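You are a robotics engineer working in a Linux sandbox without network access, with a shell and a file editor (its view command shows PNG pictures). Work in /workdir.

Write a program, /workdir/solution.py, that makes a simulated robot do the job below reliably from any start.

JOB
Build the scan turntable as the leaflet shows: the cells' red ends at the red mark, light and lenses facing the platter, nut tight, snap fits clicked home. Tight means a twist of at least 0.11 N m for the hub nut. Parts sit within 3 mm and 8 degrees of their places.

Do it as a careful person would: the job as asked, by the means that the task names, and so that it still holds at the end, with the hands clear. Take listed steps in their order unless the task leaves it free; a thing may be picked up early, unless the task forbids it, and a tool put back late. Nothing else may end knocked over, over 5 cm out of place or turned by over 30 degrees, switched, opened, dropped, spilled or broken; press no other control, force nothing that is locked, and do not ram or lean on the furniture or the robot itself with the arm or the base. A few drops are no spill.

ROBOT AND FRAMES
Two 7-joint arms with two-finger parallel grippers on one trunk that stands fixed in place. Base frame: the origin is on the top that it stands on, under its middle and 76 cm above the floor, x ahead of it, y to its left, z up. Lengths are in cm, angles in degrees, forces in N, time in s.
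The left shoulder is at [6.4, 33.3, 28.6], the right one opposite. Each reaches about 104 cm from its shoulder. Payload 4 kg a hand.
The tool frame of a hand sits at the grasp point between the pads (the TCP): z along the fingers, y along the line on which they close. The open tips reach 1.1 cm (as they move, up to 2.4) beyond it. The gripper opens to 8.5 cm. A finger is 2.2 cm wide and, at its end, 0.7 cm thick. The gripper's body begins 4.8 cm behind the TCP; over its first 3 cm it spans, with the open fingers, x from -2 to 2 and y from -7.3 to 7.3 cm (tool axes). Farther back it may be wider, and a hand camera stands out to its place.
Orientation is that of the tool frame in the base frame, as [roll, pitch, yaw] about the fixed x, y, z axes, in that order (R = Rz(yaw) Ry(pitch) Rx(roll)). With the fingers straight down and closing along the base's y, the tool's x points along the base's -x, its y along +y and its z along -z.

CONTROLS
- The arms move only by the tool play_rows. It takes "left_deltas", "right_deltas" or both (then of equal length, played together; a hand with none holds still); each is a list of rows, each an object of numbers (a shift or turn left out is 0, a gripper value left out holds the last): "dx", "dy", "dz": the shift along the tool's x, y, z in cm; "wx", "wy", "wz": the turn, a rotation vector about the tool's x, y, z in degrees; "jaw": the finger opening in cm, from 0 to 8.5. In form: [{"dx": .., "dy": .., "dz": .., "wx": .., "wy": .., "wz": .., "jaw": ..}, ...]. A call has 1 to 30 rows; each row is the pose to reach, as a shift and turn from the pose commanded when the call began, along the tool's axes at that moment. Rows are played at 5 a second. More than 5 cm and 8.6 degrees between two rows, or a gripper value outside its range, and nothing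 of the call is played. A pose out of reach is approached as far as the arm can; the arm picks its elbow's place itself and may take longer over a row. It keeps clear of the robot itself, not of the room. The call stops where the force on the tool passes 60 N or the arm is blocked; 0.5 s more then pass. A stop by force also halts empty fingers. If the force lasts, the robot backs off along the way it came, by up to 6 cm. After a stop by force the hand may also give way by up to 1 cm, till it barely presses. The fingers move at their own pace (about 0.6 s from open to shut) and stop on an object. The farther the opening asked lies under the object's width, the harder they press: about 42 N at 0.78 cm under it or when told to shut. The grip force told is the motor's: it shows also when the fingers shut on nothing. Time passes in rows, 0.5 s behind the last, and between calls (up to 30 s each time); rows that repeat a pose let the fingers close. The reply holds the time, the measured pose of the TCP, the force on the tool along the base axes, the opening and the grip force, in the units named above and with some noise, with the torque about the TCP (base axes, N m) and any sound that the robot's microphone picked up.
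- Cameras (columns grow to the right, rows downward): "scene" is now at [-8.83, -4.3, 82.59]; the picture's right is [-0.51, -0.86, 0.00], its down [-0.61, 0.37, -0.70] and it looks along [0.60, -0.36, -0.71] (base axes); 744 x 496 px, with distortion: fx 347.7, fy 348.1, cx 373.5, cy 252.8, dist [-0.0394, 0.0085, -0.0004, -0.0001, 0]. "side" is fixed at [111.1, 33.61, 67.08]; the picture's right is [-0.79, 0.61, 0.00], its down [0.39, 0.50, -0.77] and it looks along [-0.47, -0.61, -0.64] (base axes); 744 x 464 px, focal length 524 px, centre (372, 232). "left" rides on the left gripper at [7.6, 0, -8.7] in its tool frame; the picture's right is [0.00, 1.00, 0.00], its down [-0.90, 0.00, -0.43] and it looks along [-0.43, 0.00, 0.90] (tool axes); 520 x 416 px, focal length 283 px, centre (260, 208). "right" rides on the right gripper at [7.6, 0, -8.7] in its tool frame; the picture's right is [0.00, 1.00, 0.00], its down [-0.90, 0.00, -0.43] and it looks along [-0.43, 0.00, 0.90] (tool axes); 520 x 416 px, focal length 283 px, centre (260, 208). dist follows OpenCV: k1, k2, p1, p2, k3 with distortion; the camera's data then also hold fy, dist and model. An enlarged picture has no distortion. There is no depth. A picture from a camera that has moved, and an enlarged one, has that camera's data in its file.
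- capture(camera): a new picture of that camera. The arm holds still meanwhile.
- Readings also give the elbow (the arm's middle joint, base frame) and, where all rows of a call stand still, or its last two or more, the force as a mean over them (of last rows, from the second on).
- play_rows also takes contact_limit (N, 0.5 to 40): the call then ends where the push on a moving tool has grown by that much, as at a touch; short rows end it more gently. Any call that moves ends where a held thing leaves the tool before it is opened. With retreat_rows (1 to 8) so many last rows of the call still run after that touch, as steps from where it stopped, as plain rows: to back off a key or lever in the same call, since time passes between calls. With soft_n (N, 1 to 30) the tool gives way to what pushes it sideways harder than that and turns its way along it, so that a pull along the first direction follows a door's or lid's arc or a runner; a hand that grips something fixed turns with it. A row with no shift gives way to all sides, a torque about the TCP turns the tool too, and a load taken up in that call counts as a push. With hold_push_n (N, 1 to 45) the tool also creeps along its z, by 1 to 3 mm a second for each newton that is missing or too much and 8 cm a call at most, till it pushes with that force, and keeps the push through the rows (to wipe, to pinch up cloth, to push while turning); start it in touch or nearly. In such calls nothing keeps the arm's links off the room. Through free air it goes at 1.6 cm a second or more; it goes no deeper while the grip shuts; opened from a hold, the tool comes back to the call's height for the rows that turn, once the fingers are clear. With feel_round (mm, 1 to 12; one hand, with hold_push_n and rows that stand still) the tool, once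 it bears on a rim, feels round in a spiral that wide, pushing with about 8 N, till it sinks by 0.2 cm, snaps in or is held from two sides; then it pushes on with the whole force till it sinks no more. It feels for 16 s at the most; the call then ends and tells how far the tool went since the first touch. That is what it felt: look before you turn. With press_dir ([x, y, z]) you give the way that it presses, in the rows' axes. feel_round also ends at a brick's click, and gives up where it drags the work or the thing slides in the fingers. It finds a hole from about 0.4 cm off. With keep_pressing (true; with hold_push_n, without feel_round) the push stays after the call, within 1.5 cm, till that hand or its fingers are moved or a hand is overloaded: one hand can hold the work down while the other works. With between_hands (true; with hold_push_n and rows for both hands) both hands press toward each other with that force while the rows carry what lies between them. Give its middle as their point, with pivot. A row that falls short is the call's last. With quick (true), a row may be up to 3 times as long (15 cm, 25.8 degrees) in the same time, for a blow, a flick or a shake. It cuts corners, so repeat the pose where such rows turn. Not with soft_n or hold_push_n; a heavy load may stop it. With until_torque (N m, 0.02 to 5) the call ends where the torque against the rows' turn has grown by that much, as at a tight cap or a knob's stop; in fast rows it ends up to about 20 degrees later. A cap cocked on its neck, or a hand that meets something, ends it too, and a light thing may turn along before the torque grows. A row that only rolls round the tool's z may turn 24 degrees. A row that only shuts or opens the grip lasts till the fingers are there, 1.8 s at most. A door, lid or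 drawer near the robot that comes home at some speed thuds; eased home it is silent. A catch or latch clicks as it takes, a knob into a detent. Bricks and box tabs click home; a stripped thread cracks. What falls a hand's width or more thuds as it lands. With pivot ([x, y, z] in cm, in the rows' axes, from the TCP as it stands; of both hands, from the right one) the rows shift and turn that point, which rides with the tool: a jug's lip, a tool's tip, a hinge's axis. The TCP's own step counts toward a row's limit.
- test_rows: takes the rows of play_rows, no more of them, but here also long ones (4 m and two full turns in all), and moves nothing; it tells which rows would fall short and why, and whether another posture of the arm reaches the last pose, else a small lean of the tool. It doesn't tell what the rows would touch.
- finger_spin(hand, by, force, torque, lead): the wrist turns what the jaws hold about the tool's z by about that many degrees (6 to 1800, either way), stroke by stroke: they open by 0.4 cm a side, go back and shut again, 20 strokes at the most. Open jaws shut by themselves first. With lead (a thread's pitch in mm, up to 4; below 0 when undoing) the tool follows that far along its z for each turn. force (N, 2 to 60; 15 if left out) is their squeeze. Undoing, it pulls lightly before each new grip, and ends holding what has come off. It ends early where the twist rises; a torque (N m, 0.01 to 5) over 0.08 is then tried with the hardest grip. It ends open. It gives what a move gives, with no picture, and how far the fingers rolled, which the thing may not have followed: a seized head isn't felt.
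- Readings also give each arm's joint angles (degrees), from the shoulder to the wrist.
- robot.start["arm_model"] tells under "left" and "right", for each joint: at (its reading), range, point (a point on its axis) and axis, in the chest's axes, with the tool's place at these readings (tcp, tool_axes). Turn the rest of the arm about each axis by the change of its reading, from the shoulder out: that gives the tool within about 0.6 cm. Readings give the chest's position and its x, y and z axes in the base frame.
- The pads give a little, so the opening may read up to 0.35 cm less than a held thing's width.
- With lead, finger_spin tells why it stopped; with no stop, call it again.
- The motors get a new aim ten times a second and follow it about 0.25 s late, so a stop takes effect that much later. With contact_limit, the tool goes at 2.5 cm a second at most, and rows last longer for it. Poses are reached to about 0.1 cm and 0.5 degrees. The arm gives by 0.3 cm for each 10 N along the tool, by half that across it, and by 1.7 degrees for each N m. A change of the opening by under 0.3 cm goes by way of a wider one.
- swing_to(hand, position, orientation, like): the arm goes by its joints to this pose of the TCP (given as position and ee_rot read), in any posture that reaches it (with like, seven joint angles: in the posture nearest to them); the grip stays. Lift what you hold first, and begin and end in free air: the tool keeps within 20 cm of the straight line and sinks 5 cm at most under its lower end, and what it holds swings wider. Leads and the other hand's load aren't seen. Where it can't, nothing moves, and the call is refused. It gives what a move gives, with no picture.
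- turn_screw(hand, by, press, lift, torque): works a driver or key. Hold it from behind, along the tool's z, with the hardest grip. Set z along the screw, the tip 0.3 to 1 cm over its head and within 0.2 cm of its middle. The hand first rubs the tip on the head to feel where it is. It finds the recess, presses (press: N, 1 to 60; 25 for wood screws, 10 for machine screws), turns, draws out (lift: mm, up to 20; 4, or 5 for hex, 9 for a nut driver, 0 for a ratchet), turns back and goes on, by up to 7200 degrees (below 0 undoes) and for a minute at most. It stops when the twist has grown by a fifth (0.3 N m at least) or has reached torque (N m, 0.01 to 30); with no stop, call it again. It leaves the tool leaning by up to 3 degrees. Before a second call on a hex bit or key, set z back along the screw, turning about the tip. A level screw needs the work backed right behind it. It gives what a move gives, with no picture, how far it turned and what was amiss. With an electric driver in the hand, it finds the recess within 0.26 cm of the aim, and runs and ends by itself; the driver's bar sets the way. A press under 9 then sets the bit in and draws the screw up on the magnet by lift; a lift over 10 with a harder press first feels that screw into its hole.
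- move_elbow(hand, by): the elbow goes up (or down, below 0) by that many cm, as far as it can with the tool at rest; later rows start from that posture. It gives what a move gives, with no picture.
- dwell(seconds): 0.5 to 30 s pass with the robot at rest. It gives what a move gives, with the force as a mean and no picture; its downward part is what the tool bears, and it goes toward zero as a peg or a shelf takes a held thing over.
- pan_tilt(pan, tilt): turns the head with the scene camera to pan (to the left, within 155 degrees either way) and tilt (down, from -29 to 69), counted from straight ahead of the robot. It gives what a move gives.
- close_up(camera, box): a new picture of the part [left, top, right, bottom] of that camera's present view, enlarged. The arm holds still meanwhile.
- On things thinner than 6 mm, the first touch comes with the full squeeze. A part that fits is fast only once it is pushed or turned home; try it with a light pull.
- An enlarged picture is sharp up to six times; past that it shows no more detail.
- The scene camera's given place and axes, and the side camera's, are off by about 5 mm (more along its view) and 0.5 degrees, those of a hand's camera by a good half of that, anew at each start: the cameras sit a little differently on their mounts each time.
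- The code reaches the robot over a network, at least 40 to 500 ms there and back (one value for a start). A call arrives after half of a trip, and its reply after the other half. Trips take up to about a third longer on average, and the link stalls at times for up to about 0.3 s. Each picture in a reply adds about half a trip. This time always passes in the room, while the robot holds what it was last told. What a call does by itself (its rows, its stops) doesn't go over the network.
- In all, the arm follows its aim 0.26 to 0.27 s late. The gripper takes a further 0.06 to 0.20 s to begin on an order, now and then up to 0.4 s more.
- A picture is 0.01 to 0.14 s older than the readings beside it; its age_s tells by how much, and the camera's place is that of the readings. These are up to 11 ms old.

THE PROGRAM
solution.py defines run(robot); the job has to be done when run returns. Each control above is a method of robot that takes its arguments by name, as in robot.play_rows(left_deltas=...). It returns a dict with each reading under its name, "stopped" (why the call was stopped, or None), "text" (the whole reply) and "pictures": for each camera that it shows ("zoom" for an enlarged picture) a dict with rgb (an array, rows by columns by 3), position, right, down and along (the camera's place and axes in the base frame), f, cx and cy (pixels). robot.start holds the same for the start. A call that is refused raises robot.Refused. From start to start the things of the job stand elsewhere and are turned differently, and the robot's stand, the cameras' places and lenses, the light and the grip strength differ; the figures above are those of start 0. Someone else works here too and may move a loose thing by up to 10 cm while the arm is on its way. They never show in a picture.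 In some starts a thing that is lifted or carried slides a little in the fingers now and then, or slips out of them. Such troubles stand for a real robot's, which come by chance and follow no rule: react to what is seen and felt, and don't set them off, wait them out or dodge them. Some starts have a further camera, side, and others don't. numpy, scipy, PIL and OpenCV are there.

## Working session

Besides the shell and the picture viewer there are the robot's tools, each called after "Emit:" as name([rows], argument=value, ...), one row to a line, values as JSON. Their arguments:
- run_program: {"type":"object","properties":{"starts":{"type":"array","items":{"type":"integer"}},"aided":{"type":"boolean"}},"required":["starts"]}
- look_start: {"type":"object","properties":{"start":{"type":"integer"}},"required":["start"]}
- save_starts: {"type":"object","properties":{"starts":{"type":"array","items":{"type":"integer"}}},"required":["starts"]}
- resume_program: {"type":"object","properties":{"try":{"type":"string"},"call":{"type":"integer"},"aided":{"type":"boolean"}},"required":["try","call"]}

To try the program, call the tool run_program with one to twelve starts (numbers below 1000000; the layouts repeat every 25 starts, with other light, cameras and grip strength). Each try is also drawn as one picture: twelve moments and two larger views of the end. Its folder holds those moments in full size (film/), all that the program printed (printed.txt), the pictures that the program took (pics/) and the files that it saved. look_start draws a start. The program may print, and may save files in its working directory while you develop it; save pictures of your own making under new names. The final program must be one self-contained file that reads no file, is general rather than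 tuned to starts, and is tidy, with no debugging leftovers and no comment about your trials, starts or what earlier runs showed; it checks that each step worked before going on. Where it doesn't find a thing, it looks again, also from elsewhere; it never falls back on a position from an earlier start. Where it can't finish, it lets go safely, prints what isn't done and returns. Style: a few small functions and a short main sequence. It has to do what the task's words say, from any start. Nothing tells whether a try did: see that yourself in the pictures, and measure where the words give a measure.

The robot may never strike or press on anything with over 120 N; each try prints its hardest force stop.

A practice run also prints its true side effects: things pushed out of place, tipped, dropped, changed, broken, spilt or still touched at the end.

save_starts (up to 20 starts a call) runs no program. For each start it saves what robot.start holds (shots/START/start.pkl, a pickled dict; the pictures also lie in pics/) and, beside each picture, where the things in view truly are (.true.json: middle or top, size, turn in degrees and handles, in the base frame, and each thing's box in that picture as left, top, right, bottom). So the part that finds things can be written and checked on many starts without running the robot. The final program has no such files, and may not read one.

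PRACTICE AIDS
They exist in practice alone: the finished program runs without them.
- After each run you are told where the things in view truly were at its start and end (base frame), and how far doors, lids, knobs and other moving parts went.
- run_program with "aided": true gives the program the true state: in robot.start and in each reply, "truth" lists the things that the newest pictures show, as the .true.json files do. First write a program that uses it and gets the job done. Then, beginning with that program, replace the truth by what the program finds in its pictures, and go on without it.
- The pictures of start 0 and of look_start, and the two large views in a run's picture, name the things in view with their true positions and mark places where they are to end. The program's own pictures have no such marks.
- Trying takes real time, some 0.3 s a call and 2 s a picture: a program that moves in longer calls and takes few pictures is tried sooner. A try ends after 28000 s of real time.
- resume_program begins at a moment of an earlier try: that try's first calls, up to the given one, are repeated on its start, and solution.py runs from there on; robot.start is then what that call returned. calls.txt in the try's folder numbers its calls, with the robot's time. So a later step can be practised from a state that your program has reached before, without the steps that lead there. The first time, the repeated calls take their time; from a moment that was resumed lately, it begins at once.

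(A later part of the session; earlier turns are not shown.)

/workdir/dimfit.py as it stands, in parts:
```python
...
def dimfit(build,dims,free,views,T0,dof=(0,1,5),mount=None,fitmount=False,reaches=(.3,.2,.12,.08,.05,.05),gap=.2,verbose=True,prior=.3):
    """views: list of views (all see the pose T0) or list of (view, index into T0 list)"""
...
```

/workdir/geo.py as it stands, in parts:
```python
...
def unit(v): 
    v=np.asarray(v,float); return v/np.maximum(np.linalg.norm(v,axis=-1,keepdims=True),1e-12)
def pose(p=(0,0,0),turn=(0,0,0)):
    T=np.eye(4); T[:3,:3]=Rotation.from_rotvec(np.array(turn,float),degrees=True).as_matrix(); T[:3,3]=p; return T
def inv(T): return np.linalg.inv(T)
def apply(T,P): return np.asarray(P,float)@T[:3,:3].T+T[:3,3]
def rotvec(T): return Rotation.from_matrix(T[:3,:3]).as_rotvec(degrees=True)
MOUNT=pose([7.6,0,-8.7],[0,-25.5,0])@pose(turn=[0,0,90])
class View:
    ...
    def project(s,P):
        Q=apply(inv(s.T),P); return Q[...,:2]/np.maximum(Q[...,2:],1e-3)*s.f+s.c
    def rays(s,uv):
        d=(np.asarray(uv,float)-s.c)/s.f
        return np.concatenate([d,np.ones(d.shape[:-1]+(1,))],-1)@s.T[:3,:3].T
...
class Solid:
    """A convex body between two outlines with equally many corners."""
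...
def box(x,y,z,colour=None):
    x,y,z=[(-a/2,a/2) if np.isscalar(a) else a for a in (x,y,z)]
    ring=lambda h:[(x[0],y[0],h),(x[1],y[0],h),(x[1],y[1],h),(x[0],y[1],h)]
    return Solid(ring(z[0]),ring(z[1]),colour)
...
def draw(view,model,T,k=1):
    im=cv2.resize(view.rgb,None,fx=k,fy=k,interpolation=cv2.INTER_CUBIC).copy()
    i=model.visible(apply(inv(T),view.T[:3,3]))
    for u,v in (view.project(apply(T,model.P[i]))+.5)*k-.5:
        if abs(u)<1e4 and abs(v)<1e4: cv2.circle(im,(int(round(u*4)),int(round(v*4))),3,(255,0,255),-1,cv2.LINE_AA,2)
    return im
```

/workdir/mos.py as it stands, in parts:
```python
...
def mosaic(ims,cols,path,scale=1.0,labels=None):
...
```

Emit:
run_program(starts=[1])

```text
start 1: the program ran to its end; ended at 51 s after 41 calls; force stops 0; side effects: none; picture: runs/012_start1/film.png
truly, at the start (base frame, cm): control card middle [37.9, -60.4, 2.6], turned 121.0 degrees; support roller middle [58.0, -39.6, 2.1], turned 45.0 degrees; support roller middle [62.2, -35.4, 2.1], turned 45.0 degrees; support roller middle [66.5, -31.1, 2.1], turned 45.0 degrees; thrust bush middle [61.4, -29.6, 1.4], turned 144.0 degrees; dotted platter middle [68.3, -4.0, 2.0], turned 22.0 degrees; gear motor middle [39.0, -50.8, 2.4], turned -91.0 degrees; drive wheel middle [21.1, -51.4, 1.8], turned 24.0 degrees; battery cell middle [47.9, -52.1, 1.6], turned -85.0 degrees; battery cell middle [49.2, -43.5, 1.9], turned 45.0 degrees; battery cover middle [33.4, -24.8, 1.9], turned 138.0 degrees; speed knob middle [30.0, -35.6, 1.8], turned 69.0 degrees; hub nut middle [73.5, -19.6, 1.9], turned -63.0 degrees; prop stage middle [81.7, -19.9, 2.6], turned 156.0 degrees; camera mast middle [73.1, 9.6, 7.6], turned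 76.0 degrees; fill light middle [83.3, -6.0, 1.9], turned -37.0 degrees
truly, at the end (base frame, cm): control card middle [37.9, -60.4, 2.6], turned 121.0 degrees; support roller middle [58.0, -39.6, 2.1], turned 45.0 degrees; support roller middle [62.2, -35.4, 2.1], turned 45.0 degrees; support roller middle [66.5, -31.1, 2.1], turned 45.0 degrees; thrust bush middle [61.4, -29.6, 1.4], turned 144.0 degrees; dotted platter middle [68.3, -4.0, 2.0], turned 22.0 degrees; gear motor middle [39.0, -50.8, 2.4], turned -91.0 degrees; drive wheel middle [21.1, -51.4, 1.8], turned 24.0 degrees; battery cell middle [47.9, -52.1, 1.6], turned -85.0 degrees; battery cell middle [49.2, -43.5, 1.9], turned 45.0 degrees; battery cover middle [33.4, -24.8, 1.9], turned 138.0 degrees; speed knob middle [30.0, -35.6, 1.8], turned 69.0 degrees; hub nut middle [73.5, -19.6, 1.9], turned -63.0 degrees; prop stage middle [81.7, -19.9, 2.6], turned 156.0 degrees; camera mast middle [73.1, 9.6, 7.6], turned 76.0 degrees; fill light middle [83.3, -6.0, 1.9], turned -37.0 degrees
[-0.05, 0, 0] [-0.03  0.02  0.02] [-0.1  0.1  0. ] [12.0, 27.9, 3.1, 98.9, -1.7, 53.2, -53.3]
[-0.05, 0, 0] [0.03 0.02 0.  ] [-0.1  0.1  0. ] [12.0, 27.9, 3.1, 98.9, -1.7, 53.2, -53.3]
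[-0.05, 0, 0] [-0.    0.08  0.01] [-0.1  0.1  0. ] [12.1, 27.8, 3.1, 99.1, -1.6, 53.1, -53.4]
[-0.05, 0, 0] [-0.03 -0.03  0.11] [-0.1  0.1  0. ] [12.2, 27.9, 3.1, 99.1, -1.7, 53.0, -53.5]
[-0.05, 0, 0] [-0.04  0.02  0.1 ] [-0.1  0.1  0. ] [12.3, 27.8, 3.1, 99.3, -1.6, 52.9, -53.6]
[-0.05, 0, 0] [-0.07 -0.06 -0.03] [-0.   0.1 -0. ] [12.4, 27.7, 3.1, 99.1, -1.6, 53.2, -53.7]
[-0.05, 0, 0] [-0.01 -0.04 -0.01] [-0.1  0.1  0. ] [12.4, 27.7, 3.1, 99.2, -1.6, 53.2, -53.7]
[-0.05, 0, 0] [-0.05  0.01  0.12] [-0.1  0.1  0. ] [12.4, 27.7, 3.1, 99.4, -1.6, 52.9, -53.7]
[0, 0, 0.4] [-0.04 -0.15  0.06] [-0.1  0.1  0. ] [12.5, 28.2, 3.1, 99.4, -1.7, 52.5, -53.8]
[0, 0, 0.4] [ 0.06 -0.06  0.05] [-0.1  0.1  0.1] [12.4, 28.5, 3.1, 99.8, -1.7, 51.8, -53.6]
[0, 0, 0.4] [ 0.04 -0.03 -0.02] [-0.1  0.1  0.1] [12.3, 28.7, 3.1, 100.1, -1.7, 51.3, -53.6]
[0, 0, 0.4] [ 0.04 -0.06 -0.08] [-0.1  0.1  0. ] [12.3, 29.0, 3.1, 100.3, -1.8, 50.7, -53.6]
[0, 0, 0.4] [ 0.06 -0.06 -0.01] [-0.1  0.1  0. ] [12.3, 29.5, 3.1, 100.6, -1.8, 50.0, -53.5]
[0, 0, -0.4] [ 0.14 -0.08  0.04] [-0.1  0.1  0.1] [12.3, 29.2, 3.1, 100.3, -1.8, 50.5, -53.5]
[0, 0, -0.4] [ 0.08 -0.03  0.1 ] [-0.1  0.1  0. ] [12.3, 28.8, 3.1, 100.1, -1.8, 51.1, -53.5]
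[0, 0, -0.4] [ 0.05 -0.13  0.05] [-0.   0.2 -0. ] [12.5, 28.5, 3.2, 99.7, -1.7, 51.8, -53.7]
[0, 0, -0.4] [-0.03 -0.07 -0.04] [-0.1  0.1  0. ] [12.5, 28.0, 3.2, 99.5, -1.7, 52.5, -53.7]
[0, 0, -0.4] [0.01 0.   0.02] [-0.   0.1  0.1] [12.4, 27.7, 3.2, 99.3, -1.7, 53.0, -53.6]
[0, 0, 0.4] [-0.03 -0.07  0.01] [-0.1  0.1  0. ] [12.5, 28.1, 3.2, 99.5, -1.7, 52.5, -53.7]
[0, 0, 0.4] [-0.02 -0.05  0.  ] [-0.1  0.1  0. ] [12.5, 28.4, 3.2, 99.8, -1.8, 51.9, -53.6]
[0, 0, 0.4] [ 0.02  0.05 -0.05] [-0.1  0.1  0.1] [12.4, 28.6, 3.2, 100.2, -1.8, 51.3, -53.5]
[0, 0, 0.4] [-0.03 -0.06  0.02] [-0.1  0.1  0. ] [12.5, 29.1, 3.2, 100.5, -1.8, 50.5, -53.6]
[0, 0, 0.4] [-0.02 -0.02 -0.05] [-0.1  0.1  0. ] [12.5, 29.4, 3.2, 100.7, -1.9, 50.0, -53.6]
[0, 0, -2] [ 0.01 -0.07  0.03] [-0.   0.1 -0. ] [12.6, 27.7, 3.3, 99.2, -1.7, 53.0, -53.6]
[0, 0, 2] [0.04 0.02 0.  ] [-0.1  0.1  0.1] [12.4, 29.4, 3.3, 100.8, -1.9, 49.9, -53.4]
[0, 0, -2] [ 0.11 -0.03  0.04] [-0.   0.1 -0. ] [12.5, 27.8, 3.4, 99.1, -1.8, 53.1, -53.5]
[0, 0, 2] [ 0.05 -0.02 -0.09] [-0.1  0.1  0.1] [12.5, 29.4, 3.4, 100.6, -2.0, 50.0, -53.4]
```

```bash
cd /workdir; cat runs/012_start1/printed.txt | cut -c1-150
```

```text
first [-0.08 -0.05 -0.1 ] [-0.1  0.2 -0.2] [12.5, 27.6, 3.1, 99.2, -1.5, 53.3, -53.7]
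zero [-0.06 -0.01 -0.09] [-0.1  0.1  0. ] [12.4, 27.6, 3.1, 99.2, -1.6, 53.2, -53.8]
zero [-0.06 -0.01 -0.09] [-0.1  0.1  0. ] [12.4, 27.6, 3.1, 99.2, -1.6, 53.2, -53.8]
zero [-0.06 -0.01 -0.09] [-0.1  0.1  0. ] [12.4, 27.6, 3.1, 99.2, -1.6, 53.2, -53.8]
zero [-0.06 -0.01 -0.09] [-0.1  0.1  0. ] [12.4, 27.6, 3.1, 99.2, -1.6, 53.2, -53.8]
[0.05, 0, 0] [ 0.01 -0.04 -0.08] [-0.1  0.1  0.1] [12.4, 27.7, 3.1, 99.0, -1.6, 53.3, -53.7]
[0.05, 0, 0] [-0.04 -0.04 -0.07] [-0.1  0.1  0. ] [12.4, 27.7, 3.1, 99.1, -1.6, 53.3, -53.7]
[0.05, 0, 0] [-0.09 -0.04 -0.08] [-0.1  0.1  0. ] [12.4, 27.7, 3.1, 99.1, -1.6, 53.3, -53.7]
[0.05, 0, 0] [-0.07 -0.1   0.03] [-0.1  0.1  0.1] [12.3, 27.9, 3.1, 98.9, -1.6, 53.2, -53.6]
[0.05, 0, 0] [ 0.03 -0.06  0.02] [-0.1  0.1  0.1] [12.1, 27.9, 3.1, 98.9, -1.6, 53.3, -53.5]
[0.05, 0, 0] [-0.09 -0.16 -0.08] [-0.1  0.1  0. ] [12.3, 27.9, 3.1, 98.7, -1.6, 53.5, -53.6]
[0.05, 0, 0] [-0.06 -0.06 -0.09] [-0.1  0.1  0.1] [12.1, 27.8, 3.1, 98.8, -1.6, 53.4, -53.5]
[0.05, 0, 0] [ 0.03 -0.05 -0.08] [-0.1  0.1  0.1] [12.0, 27.9, 3.1, 98.7, -1.7, 53.5, -53.3]
[-0.05, 0, 0] [-0.03  0.02  0.02] [-0.1  0.1  0. ] [12.0, 27.9, 3.1, 98.9, -1.7, 53.2, -53.3]
[-0.05, 0, 0] [0.03 0.02 0.  ] [-0.1  0.1  0. ] [12.0, 27.9, 3.1, 98.9, -1.7, 53.2, -53.3]
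[-0.05, 0, 0] [-0.    0.08  0.01] [-0.1  0.1  0. ] [12.1, 27.8, 3.1, 99.1, -1.6, 53.1, -53.4]
[-0.05, 0, 0] [-0.03 -0.03  0.11] [-0.1  0.1  0. ] [12.2, 27.9, 3.1, 99.1, -1.7, 53.0, -53.5]
[-0.05, 0, 0] [-0.04  0.02  0.1 ] [-0.1  0.1  0. ] [12.3, 27.8, 3.1, 99.3, -1.6, 52.9, -53.6]
[-0.05, 0, 0] [-0.07 -0.06 -0.03] [-0.   0.1 -0. ] [12.4, 27.7, 3.1, 99.1, -1.6, 53.2, -53.7]
[-0.05, 0, 0] [-0.01 -0.04 -0.01] [-0.1  0.1  0. ] [12.4, 27.7, 3.1, 99.2, -1.6, 53.2, -53.7]
[-0.05, 0, 0] [-0.05  0.01  0.12] [-0.1  0.1  0. ] [12.4, 27.7, 3.1, 99.4, -1.6, 52.9, -53.7]
[0, 0, 0.4] [-0.04 -0.15  0.06] [-0.1  0.1  0. ] [12.5, 28.2, 3.1, 99.4, -1.7, 52.5, -53.8]
[0, 0, 0.4] [ 0.06 -0.06  0.05] [-0.1  0.1  0.1] [12.4, 28.5, 3.1, 99.8, -1.7, 51.8, -53.6]
[0, 0, 0.4] [ 0.04 -0.03 -0.02] [-0.1  0.1  0.1] [12.3, 28.7, 3.1, 100.1, -1.7, 51.3, -53.6]
[0, 0, 0.4] [ 0.04 -0.06 -0.08] [-0.1  0.1  0. ] [12.3, 29.0, 3.1, 100.3, -1.8, 50.7, -53.6]
[0, 0, 0.4] [ 0.06 -0.06 -0.01] [-0.1  0.1  0. ] [12.3, 29.5, 3.1, 100.6, -1.8, 50.0, -53.5]
[0, 0, -0.4] [ 0.14 -0.08  0.04] [-0.1  0.1  0.1] [12.3, 29.2, 3.1, 100.3, -1.8, 50.5, -53.5]
[0, 0, -0.4] [ 0.08 -0.03  0.1 ] [-0.1  0.1  0. ] [12.3, 28.8, 3.1, 100.1, -1.8, 51.1, -53.5]
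[0, 0, -0.4] [ 0.05 -0.13  0.05] [-0.   0.2 -0. ] [12.5, 28.5, 3.2, 99.7, -1.7, 51.8, -53.7]
[0, 0, -0.4] [-0.03 -0.07 -0.04] [-0.1  0.1  0. ] [12.5, 28.0, 3.2, 99.5, -1.7, 52.5, -53.7]
[0, 0, -0.4] [0.01 0.   0.02] [-0.   0.1  0.1] [12.4, 27.7, 3.2, 99.3, -1.7, 53.0, -53.6]
[0, 0, 0.4] [-0.03 -0.07  0.01] [-0.1  0.1  0. ] [12.5, 28.1, 3.2, 99.5, -1.7, 52.5, -53.7]
[0, 0, 0.4] [-0.02 -0.05  0.  ] [-0.1  0.1  0. ] [12.5, 28.4, 3.2, 99.8, -1.8, 51.9, -53.6]
[0, 0, 0.4] [ 0.02  0.05 -0.05] [-0.1  0.1  0.1] [12.4, 28.6, 3.2, 100.2, -1.8, 51.3, -53.5]
[0, 0, 0.4] [-0.03 -0.06  0.02] [-0.1  0.1  0. ] [12.5, 29.1, 3.2, 100.5, -1.8, 50.5, -53.6]
[0, 0, 0.4] [-0.02 -0.02 -0.05] [-0.1  0.1  0. ] [12.5, 29.4, 3.2, 100.7, -1.9, 50.0, -53.6]
[0, 0, -2] [ 0.01 -0.07  0.03] [-0.   0.1 -0. ] [12.6, 27.7, 3.3, 99.2, -1.7, 53.0, -53.6]
[0, 0, 2] [0.04 0.02 0.  ] [-0.1  0.1  0.1] [12.4, 29.4, 3.3, 100.8, -1.9, 49.9, -53.4]
[0, 0, -2] [ 0.11 -0.03  0.04] [-0.   0.1 -0. ] [12.5, 27.8, 3.4, 99.1, -1.8, 53.1, -53.5]
[0, 0, 2] [ 0.05 -0.02 -0.09] [-0.1  0.1  0.1] [12.5, 29.4, 3.4, 100.6, -2.0, 50.0, -53.4]
```

```bash
cd /workdir
cat > t5.py <<'E'
from dimfit import *; import pickle; from mos import *
np.set_printoptions(precision=2,suppress=True,linewidth=200)
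o=pickle.load(open('runs/010_start2/parts.pkl','rb')); C=pickle.load(open('C2.pkl','rb'))
def mk(z):
    v=View(z)
    if 'R' in z:
        T=np.eye(4); T[:3,:3]=z['R']; T[:3,3]=z['tcp']; v.given=v.T=T@MOUNT@C
    return v
V=[mk(z) for z in o['camera']]
def tri(obs):
    A=np.zeros((3,3));b=np.zeros(3)
    for i,(u,v) in obs:
        d=unit(V[i].rays([(u-390*i)/.75,(v-1248)/.75])); M=np.eye(3)-np.outer(d,d); A+=M; b+=M@V[i].T[:3,3]
    return np.linalg.solve(A,b)
a=tri([(0,(129,1361)),(1,(461,1438)),(2,(912,1385)),(3,(1368,1343))]); b=tri([(0,(292,1413)),(1,(659,1391)),(2,(1057,1437)),(3,(1438,1463))])
c=tri([(0,(220,1493)),(1,(658,1468)),(2,(973,1476)),(3,(1318,1473))]); d=tri([(0,(62,1444)),(1,(474,1505)),(2,(832,1428)),(3,(1237,1354))])
e=tri([(0,(107,1273)),(1,(444,1342))]); f=tri([(0,(261,1325)),(1,(635,1296))]); g=tri([(0,(67,1325)),(2,(862,1303))])
yaw=np.degrees(np.arctan2(*(a+b-c-d)[[1,0]])); T=pose(np.r_[((f+g)/2)[:2],0],[0,0,yaw]); print(yaw,T[:3,3])
for p in (a,b,c,d,e,f,g): print(apply(inv(T),p))
for obs in ([(0,(151,1418)),(1,(525,1460)),(2,(921,1425))],[(0,(211,1437)),(1,(597,1443)),(2,(975,1443))],[(0,(156,1458)),(1,(563,1478)),(2,(919,1450))],[(0,(112,1297)),(1,(448,1368))],[(0,(72,1347)),(2,(862,1320))]): print(apply(inv(T),tri(obs)))
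def cam(a,b,h0,h,xf,xb,t0,t1,tw):
    lo=box(a,b,(h0,h0+1)).lower; up=box((xf,xb),b,(0,h)).upper
    tri=lambda z:[(t0,0,z),(t1,-tw,z),(t1,tw,z)]
    return [box(a,b,(0,h0)),Solid(lo,up),Solid(tri(h),tri(h+.01))]
d=dict(a=2.6,b=5.6,h0=1.1,h=3.7,xf=-2.4,xb=1.3,t0=-1.6,t1=.2,tw=1)
_,M,Ts,_=dimfit(cam,d,[],V[:4],T,reaches=(.4,.3,.2),gap=.12)
d,M,Ts,_=dimfit(cam,d,list(d),V[:4],Ts[0],reaches=(.4,.3,.2,.15,.1,.08,.06,.04,.04),prior=2,gap=.12); print(Ts[0][:3,3],rotvec(Ts[0]))
ims=[draw(v,M,Ts[0]) for v in V[:4]]
V=[mk(z) for z in o['camera mast']]
def mast(a,h,sa,s1,sb,sh,bx,bw,b0,b1,sx):
    stud=lambda x,z:[box((x-sa/2,x+sa/2),sa,(z,z+s1)),Solid(box((x-sa/2,x+sa/2),sa,(0,z+s1)).upper,box((x-sb/2,x+sb/2),sb,(0,z+sh)).upper)]
    return [box(a,a,(0,h)),box((bx,-a/2),bw,(b0,b1))]+stud(0,h)+stud(sx,b1)
d=dict(a=2,h=12.5,sa=1.,s1=.65,sb=.7,sh=.9,bx=-3.6,bw=1.4,b0=7.7,b1=8.3,sx=-2.4)
W=[V[0],V[2],V[3]]
d,M,Ts,_=dimfit(mast,d,list(d),W,pose([58.039,3.69,0],[0,0,-178.85]),reaches=(.1,.08,.06,.04,.04),prior=2,gap=.1); print(Ts[0][:3,3],rotvec(Ts[0]))
for v in W[:]:
    im=draw(v,M,Ts[0],3); u,w=(v.project(apply(Ts[0],[-1,0,10.5]))*3).astype(int); u=min(max(u-260,0),1040); w=min(max(w-208,0),832); ims.append(im[w:w+416,u:u+520])
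mosaic(ims,4,'pics/m.png',.8)
E
python3 t5.py
```

```text
-158.1162199276484 [78.73 14.41  0.  ]
[1.14 2.64 3.51]
[ 1.12 -2.67  3.48]
[-2.61 -2.67  3.47]
[-2.57  2.64  3.45]
[1.16 2.62 0.03]
[ 1.15 -2.69  0.05]
[-1.15  2.69  0.  ]
[-0.6   0.97  3.57]
[-0.61 -1.03  3.54]
[-1.95 -0.02  3.58]
[1.12 2.63 0.99]
[-1.84  2.15  0.08]
0.4 1912 med 0.0723; 0.3 1912 med 0.0685; 0.2 1912 med 0.0645; 
 {}
0.4 1912 med 0.0341; 0.3 1923 med 0.0309; 0.2 1923 med 0.027; 0.15 1923 med 0.0238; 0.1 1923 med 0.0197; 0.08 1923 med 0.0177; 0.06 1923 med 0.0166; 0.04 1923 med 0.0161; 0.04 1923 med 0.0157; 
 {'a': 2.415, 'b': 5.377, 'h0': 1.023, 'h': 3.482, 'xf': -2.612, 'xb': 1.179, 't0': -2.075, 't1': -0.581, 'tw': 1.087}
[78.72 14.41  0.  ] [  -0.     -0.   -158.43]
0.1 2395 med 0.0184; 0.08 2548 med 0.0139; 0.06 2572 med 0.0137; 0.04 2579 med 0.0143; 0.04 2578 med 0.0129; 
 {'a': 1.982, 'h': 12.494, 'sa': 0.979, 's1': 0.744, 'sb': 0.661, 'sh': 0.925, 'bx': -3.541, 'bw': 1.408, 'b0': 7.58, 'b1': 8.228, 'sx': -2.379}
[58.07  3.64  0.  ] [  -0.     -0.   -178.75]
```

View /workdir/pics/m.png

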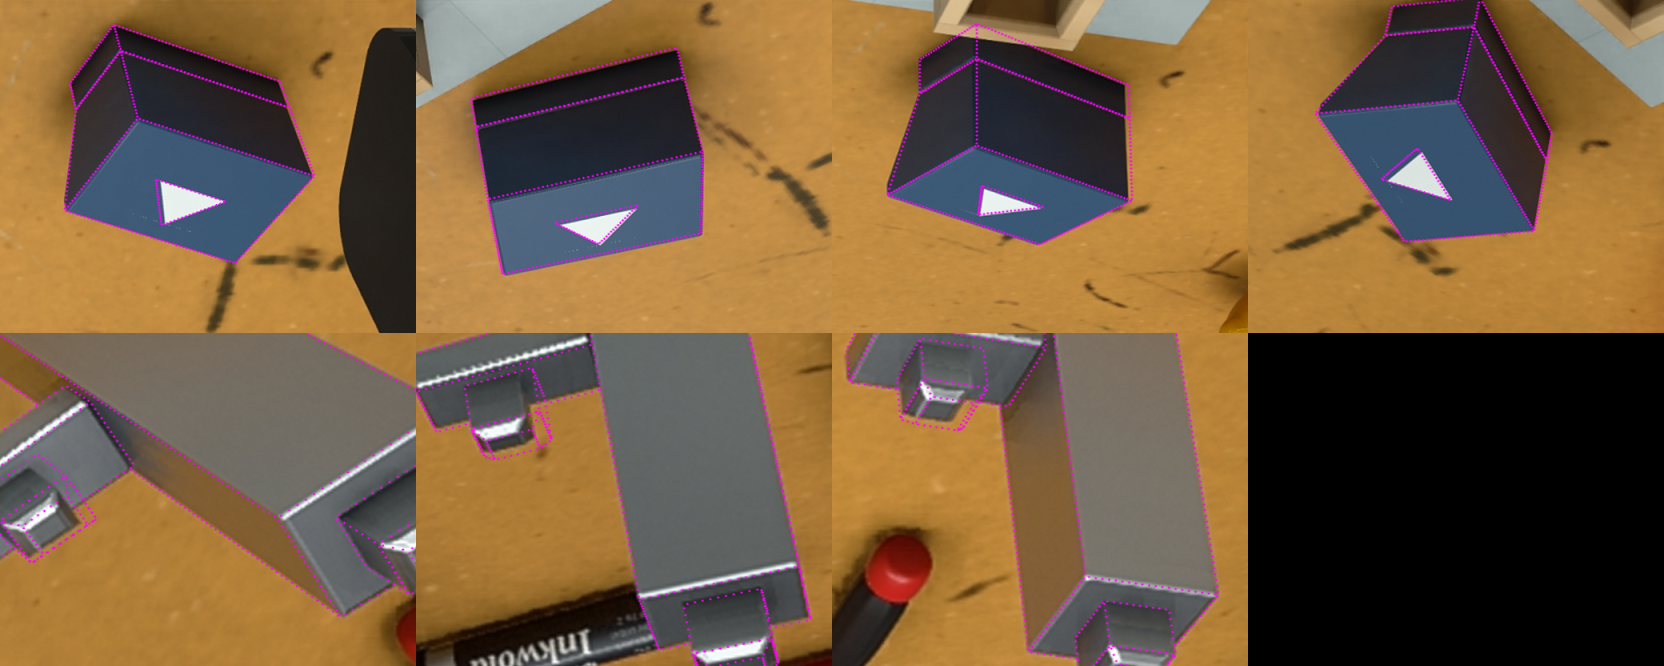

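```bash
cd /workdir && ls -la && cat geo.py
```

```text
total 96
drwxr-xr-x  7 agent agent 4096 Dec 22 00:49 .
drwxr-xr-x 22 root  root  4096 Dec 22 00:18 ..
-rw-r--r--  1 agent agent  278 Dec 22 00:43 C2.pkl
drwxr-xr-x  2 agent agent 4096 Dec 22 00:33 __pycache__
-rw-r--r--  1 agent agent 1576 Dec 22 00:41 basefit.pkl
-rw-r--r--  1 agent agent 1580 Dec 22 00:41 basefit2.pkl
-rw-r--r--  1 agent agent 1902 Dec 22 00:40 dimfit.py
-rw-r--r--  1 agent agent 6191 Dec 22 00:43 geo.py
-rw-r--r--  1 agent agent 4310 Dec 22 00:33 lib.py
-rw-r--r--  1 agent agent  716 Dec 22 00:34 mos.py
drwxr-xr-x  2 agent agent 4096 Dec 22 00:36 pics
drwxr-xr-x 12 agent agent 4096 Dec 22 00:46 runs
drwxr-xr-x 27 agent agent 4096 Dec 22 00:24 shots
-rw-r--r--  1 agent agent  747 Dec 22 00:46 solution.py
drwxr-xr-x  3 agent agent 4096 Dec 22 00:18 start0
-rw-r--r--  1 agent agent 1348 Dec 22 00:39 t1.py
-rw-r--r--  1 agent agent 2279 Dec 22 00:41 t2.py
-rw-r--r--  1 agent agent  540 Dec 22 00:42 t3.py
-rw-r--r--  1 agent agent 3945 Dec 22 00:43 t4.py
-rw-r--r--  1 agent agent 2655 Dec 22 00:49 t5.py
-rw-r--r--  1 agent agent  717 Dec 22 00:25 tab.py
import numpy as np, cv2
from scipy.spatial.transform import Rotation
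def unit(v): 
    v=np.asarray(v,float); return v/np.maximum(np.linalg.norm(v,axis=-1,keepdims=True),1e-12)
def pose(p=(0,0,0),turn=(0,0,0)):
    T=np.eye(4); T[:3,:3]=Rotation.from_rotvec(np.array(turn,float),degrees=True).as_matrix(); T[:3,3]=p; return T
def inv(T): return np.linalg.inv(T)
def apply(T,P): return np.asarray(P,float)@T[:3,:3].T+T[:3,3]
def rotvec(T): return Rotation.from_matrix(T[:3,:3]).as_rotvec(degrees=True)
MOUNT=pose([7.6,0,-8.7],[0,-25.5,0])@pose(turn=[0,0,90])
class View:
    def __init__(s,pic):
        s.rgb=pic['rgb']; s.f=pic['f']; s.c=np.array([pic['cx'],pic['cy']])-.5
        T=np.eye(4); U,_,V=np.linalg.svd(np.c_[pic['right'],pic['down'],pic['along']]); T[:3,:3]=U@V; T[:3,3]=pic['position']
        s.given=T; s.T=T; s.pic=pic
        s.img=cv2.GaussianBlur(s.rgb.astype(np.float32),(0,0),.8)
    def project(s,P):
        Q=apply(inv(s.T),P); return Q[...,:2]/np.maximum(Q[...,2:],1e-3)*s.f+s.c
    def rays(s,uv):
        d=(np.asarray(uv,float)-s.c)/s.f
        return np.concatenate([d,np.ones(d.shape[:-1]+(1,))],-1)@s.T[:3,:3].T
    def at_height(s,uv,z):
        d=s.rays(uv); return s.T[:3,3]+d*((z-s.T[2,3])/d[...,2:])
    def sample(s,img,uv,border=cv2.BORDER_REPLICATE):
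        return cv2.remap(img,uv.astype(np.float32),None,cv2.INTER_LINEAR,borderMode=border)
def ortho(v,T,x0,x1,y0,y1,z,res):
    X,Y=np.meshgrid(np.arange(x0,x1,1/res),np.arange(y1,y0,-1/res))
    return v.sample(v.rgb,v.project(apply(T,np.dstack([X,Y,np.full_like(X,z)]))),cv2.BORDER_CONSTANT)

class Solid:
    """A convex body between two outlines with equally many corners."""
    def __init__(s,lower,upper,colour=None,smooth=False):
        s.lower,s.upper,s.colour,s.smooth=np.array(lower,float),np.array(upper,float),colour,smooth
    def moved(s,T): return Solid(apply(T,s.lower),apply(T,s.upper),s.colour,s.smooth)
    def planes(s):
        lo,up=s.lower,s.upper; n=len(lo)
        cap=lambda r:unit(np.cross(r-r.mean(0),np.roll(r,-1,0)-r.mean(0)).sum(0))
        N=np.vstack([unit(np.cross(np.roll(lo,-1,0)-lo,up-lo)),-cap(lo),cap(up)])
        return N,(N*np.vstack([lo,lo[0],up[0]])).sum(1)
    def edges(s):
        lo,up=s.lower,s.upper; n=len(lo); N,_=s.planes(); side=N[:n]
        bottom,top=np.tile(N[n],(n,1)),np.tile(N[n+1],(n,1))
        E=[(up,np.roll(up,-1,0),top,side,np.zeros(n))]
        if abs(np.linalg.norm(up[0]-lo[0])-.01)>1e-7:
            E+=[(lo,np.roll(lo,-1,0),bottom,side,np.zeros(n)),(lo,up,np.roll(side,1,0),side,np.full(n,s.smooth))]
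        else: E=[(up,np.roll(up,-1,0),top,top,np.zeros(n))]
        return [np.concatenate(x) for x in zip(*E)]
def box(x,y,z,colour=None):
    x,y,z=[(-a/2,a/2) if np.isscalar(a) else a for a in (x,y,z)]
    ring=lambda h:[(x[0],y[0],h),(x[1],y[0],h),(x[1],y[1],h),(x[0],y[1],h)]
    return Solid(ring(z[0]),ring(z[1]),colour)
def cyl(d,z,colour=None,top=None,at=(0,0),n=24):
    a=np.arange(n)*2*np.pi/n
    ring=lambda d,h:np.c_[at[0]+d/2*np.cos(a),at[1]+d/2*np.sin(a),np.full(n,h)]
    return Solid(ring(d,z[0]),ring(top or d,z[1]),colour,True)
def mark(z): return (z,z+.01)
def frame(x,y,z,wall,colour=None):
    x,y=[(-a/2,a/2) if np.isscalar(a) else a for a in (x,y)]
    return [box((x[0],x[0]+wall),y,z,colour),box((x[1]-wall,x[1]),y,z,colour),box(x,(y[0],y[0]+wall),z,colour),box(x,(y[1]-wall,y[1]),z,colour)]
def moved(solids,T): return [s.moved(T) for s in solids]
class Model:
    def __init__(s,solids,gap=.25,like=None):
        s.solids=solids
        a,b,n1,n2,smooth=[np.concatenate(x) for x in zip(*[o.edges() for o in solids])]
        if like is None:
            count=np.maximum(1,np.round(np.linalg.norm(b-a,axis=1)/gap)).astype(int)
            s.e=np.repeat(np.arange(len(a)),count); s.t=np.concatenate([(np.arange(c)+.5)/c for c in count])
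        else: s.e,s.t=like.e,like.t
        e=s.e
        s.P=a[e]+(b-a)[e]*s.t[:,None]; s.D=unit(b-a)[e]; s.n1,s.n2,s.smooth=n1[e],n2[e],smooth[e]>0
        planes=[o.planes() for o in solids]
        s.N=np.vstack([p[0] for p in planes]); s.d=np.concatenate([p[1] for p in planes])
        s.first=np.cumsum([0]+[len(p[1]) for p in planes[:-1]])
    def hidden(s,P,eye):
        start=s.N@eye-s.d+.004; slope=(P-eye)@s.N.T
        t=-start/np.where(abs(slope)<1e-9,1e-9,slope)
        enter=np.maximum.reduceat(np.where(slope<0,t,-np.inf),s.first,1)
        leave=np.minimum.reduceat(np.where(slope>=0,t,np.inf),s.first,1)
        return ((enter<leave)&(enter<1)&(leave>0)).any(1)
    def visible(s,eye):
        v=eye-s.P; f1=(v*s.n1).sum(1)>0; f2=(v*s.n2).sum(1)>0
        i=np.flatnonzero(np.where(s.smooth,f1^f2,f1|f2))
        return i[~s.hidden(s.P[i],eye)]
def match(view,model,T,reach,keep=None):
    """For each edge point in view: index, picture normal, the place of the nearest strong edge, strength."""
    i=model.visible(apply(inv(T),view.T[:3,3]))
    if keep is not None: i=i[keep[i]]
    uv=view.project(apply(T,model.P[i])); h,w=view.rgb.shape[:2]
    ok=(uv[:,0]>3)&(uv[:,0]<w-4)&(uv[:,1]>3)&(uv[:,1]<h-4); i,uv=i[ok],uv[ok]
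    if not len(i): return i,uv,uv,np.zeros(0)
    t=unit(view.project(apply(T,model.P[i]+.02*model.D[i]))-uv); n=np.c_[-t[:,1],t[:,0]]
    scale=view.f/np.linalg.norm(T[:3,3]-view.T[:3,3]); r=max(2,reach*scale)
    s=np.arange(-int(r*1.5)-2,int(r*1.5)+3,.5 if r<8 else 1.)
    prof=sum(view.sample(view.img,(uv+k*t)[:,None]+s[None,:,None]*n[:,None]) for k in (-1.5,0,1.5))/3
    g=np.linalg.norm(np.gradient(prof,s,axis=1),axis=2); light=prof.mean(2)+30
    peak=(g[:,1:-1]>=g[:,:-2])&(g[:,1:-1]>g[:,2:])
    j=np.argmax(peak*np.sqrt((g/light)[:,1:-1])*np.exp(-.5*(s[1:-1]/r)**2),1)+1; k=np.arange(len(j))
    a,b,c=g[k,j-1],g[k,j],g[k,j+1]
    off=s[j]+np.clip(.5*(a-c)/np.minimum(a-2*b+c,-1e-9),-.5,.5)*(s[1]-s[0])
    return i,n,uv+n*off[:,None],b/light[k,j]
def draw(view,model,T,k=1):
    im=cv2.resize(view.rgb,None,fx=k,fy=k,interpolation=cv2.INTER_CUBIC).copy()
    i=model.visible(apply(inv(T),view.T[:3,3]))
    for u,v in (view.project(apply(T,model.P[i]))+.5)*k-.5:
        if abs(u)<1e4 and abs(v)<1e4: cv2.circle(im,(int(round(u*4)),int(round(v*4))),3,(255,0,255),-1,cv2.LINE_AA,2)
    return im
```

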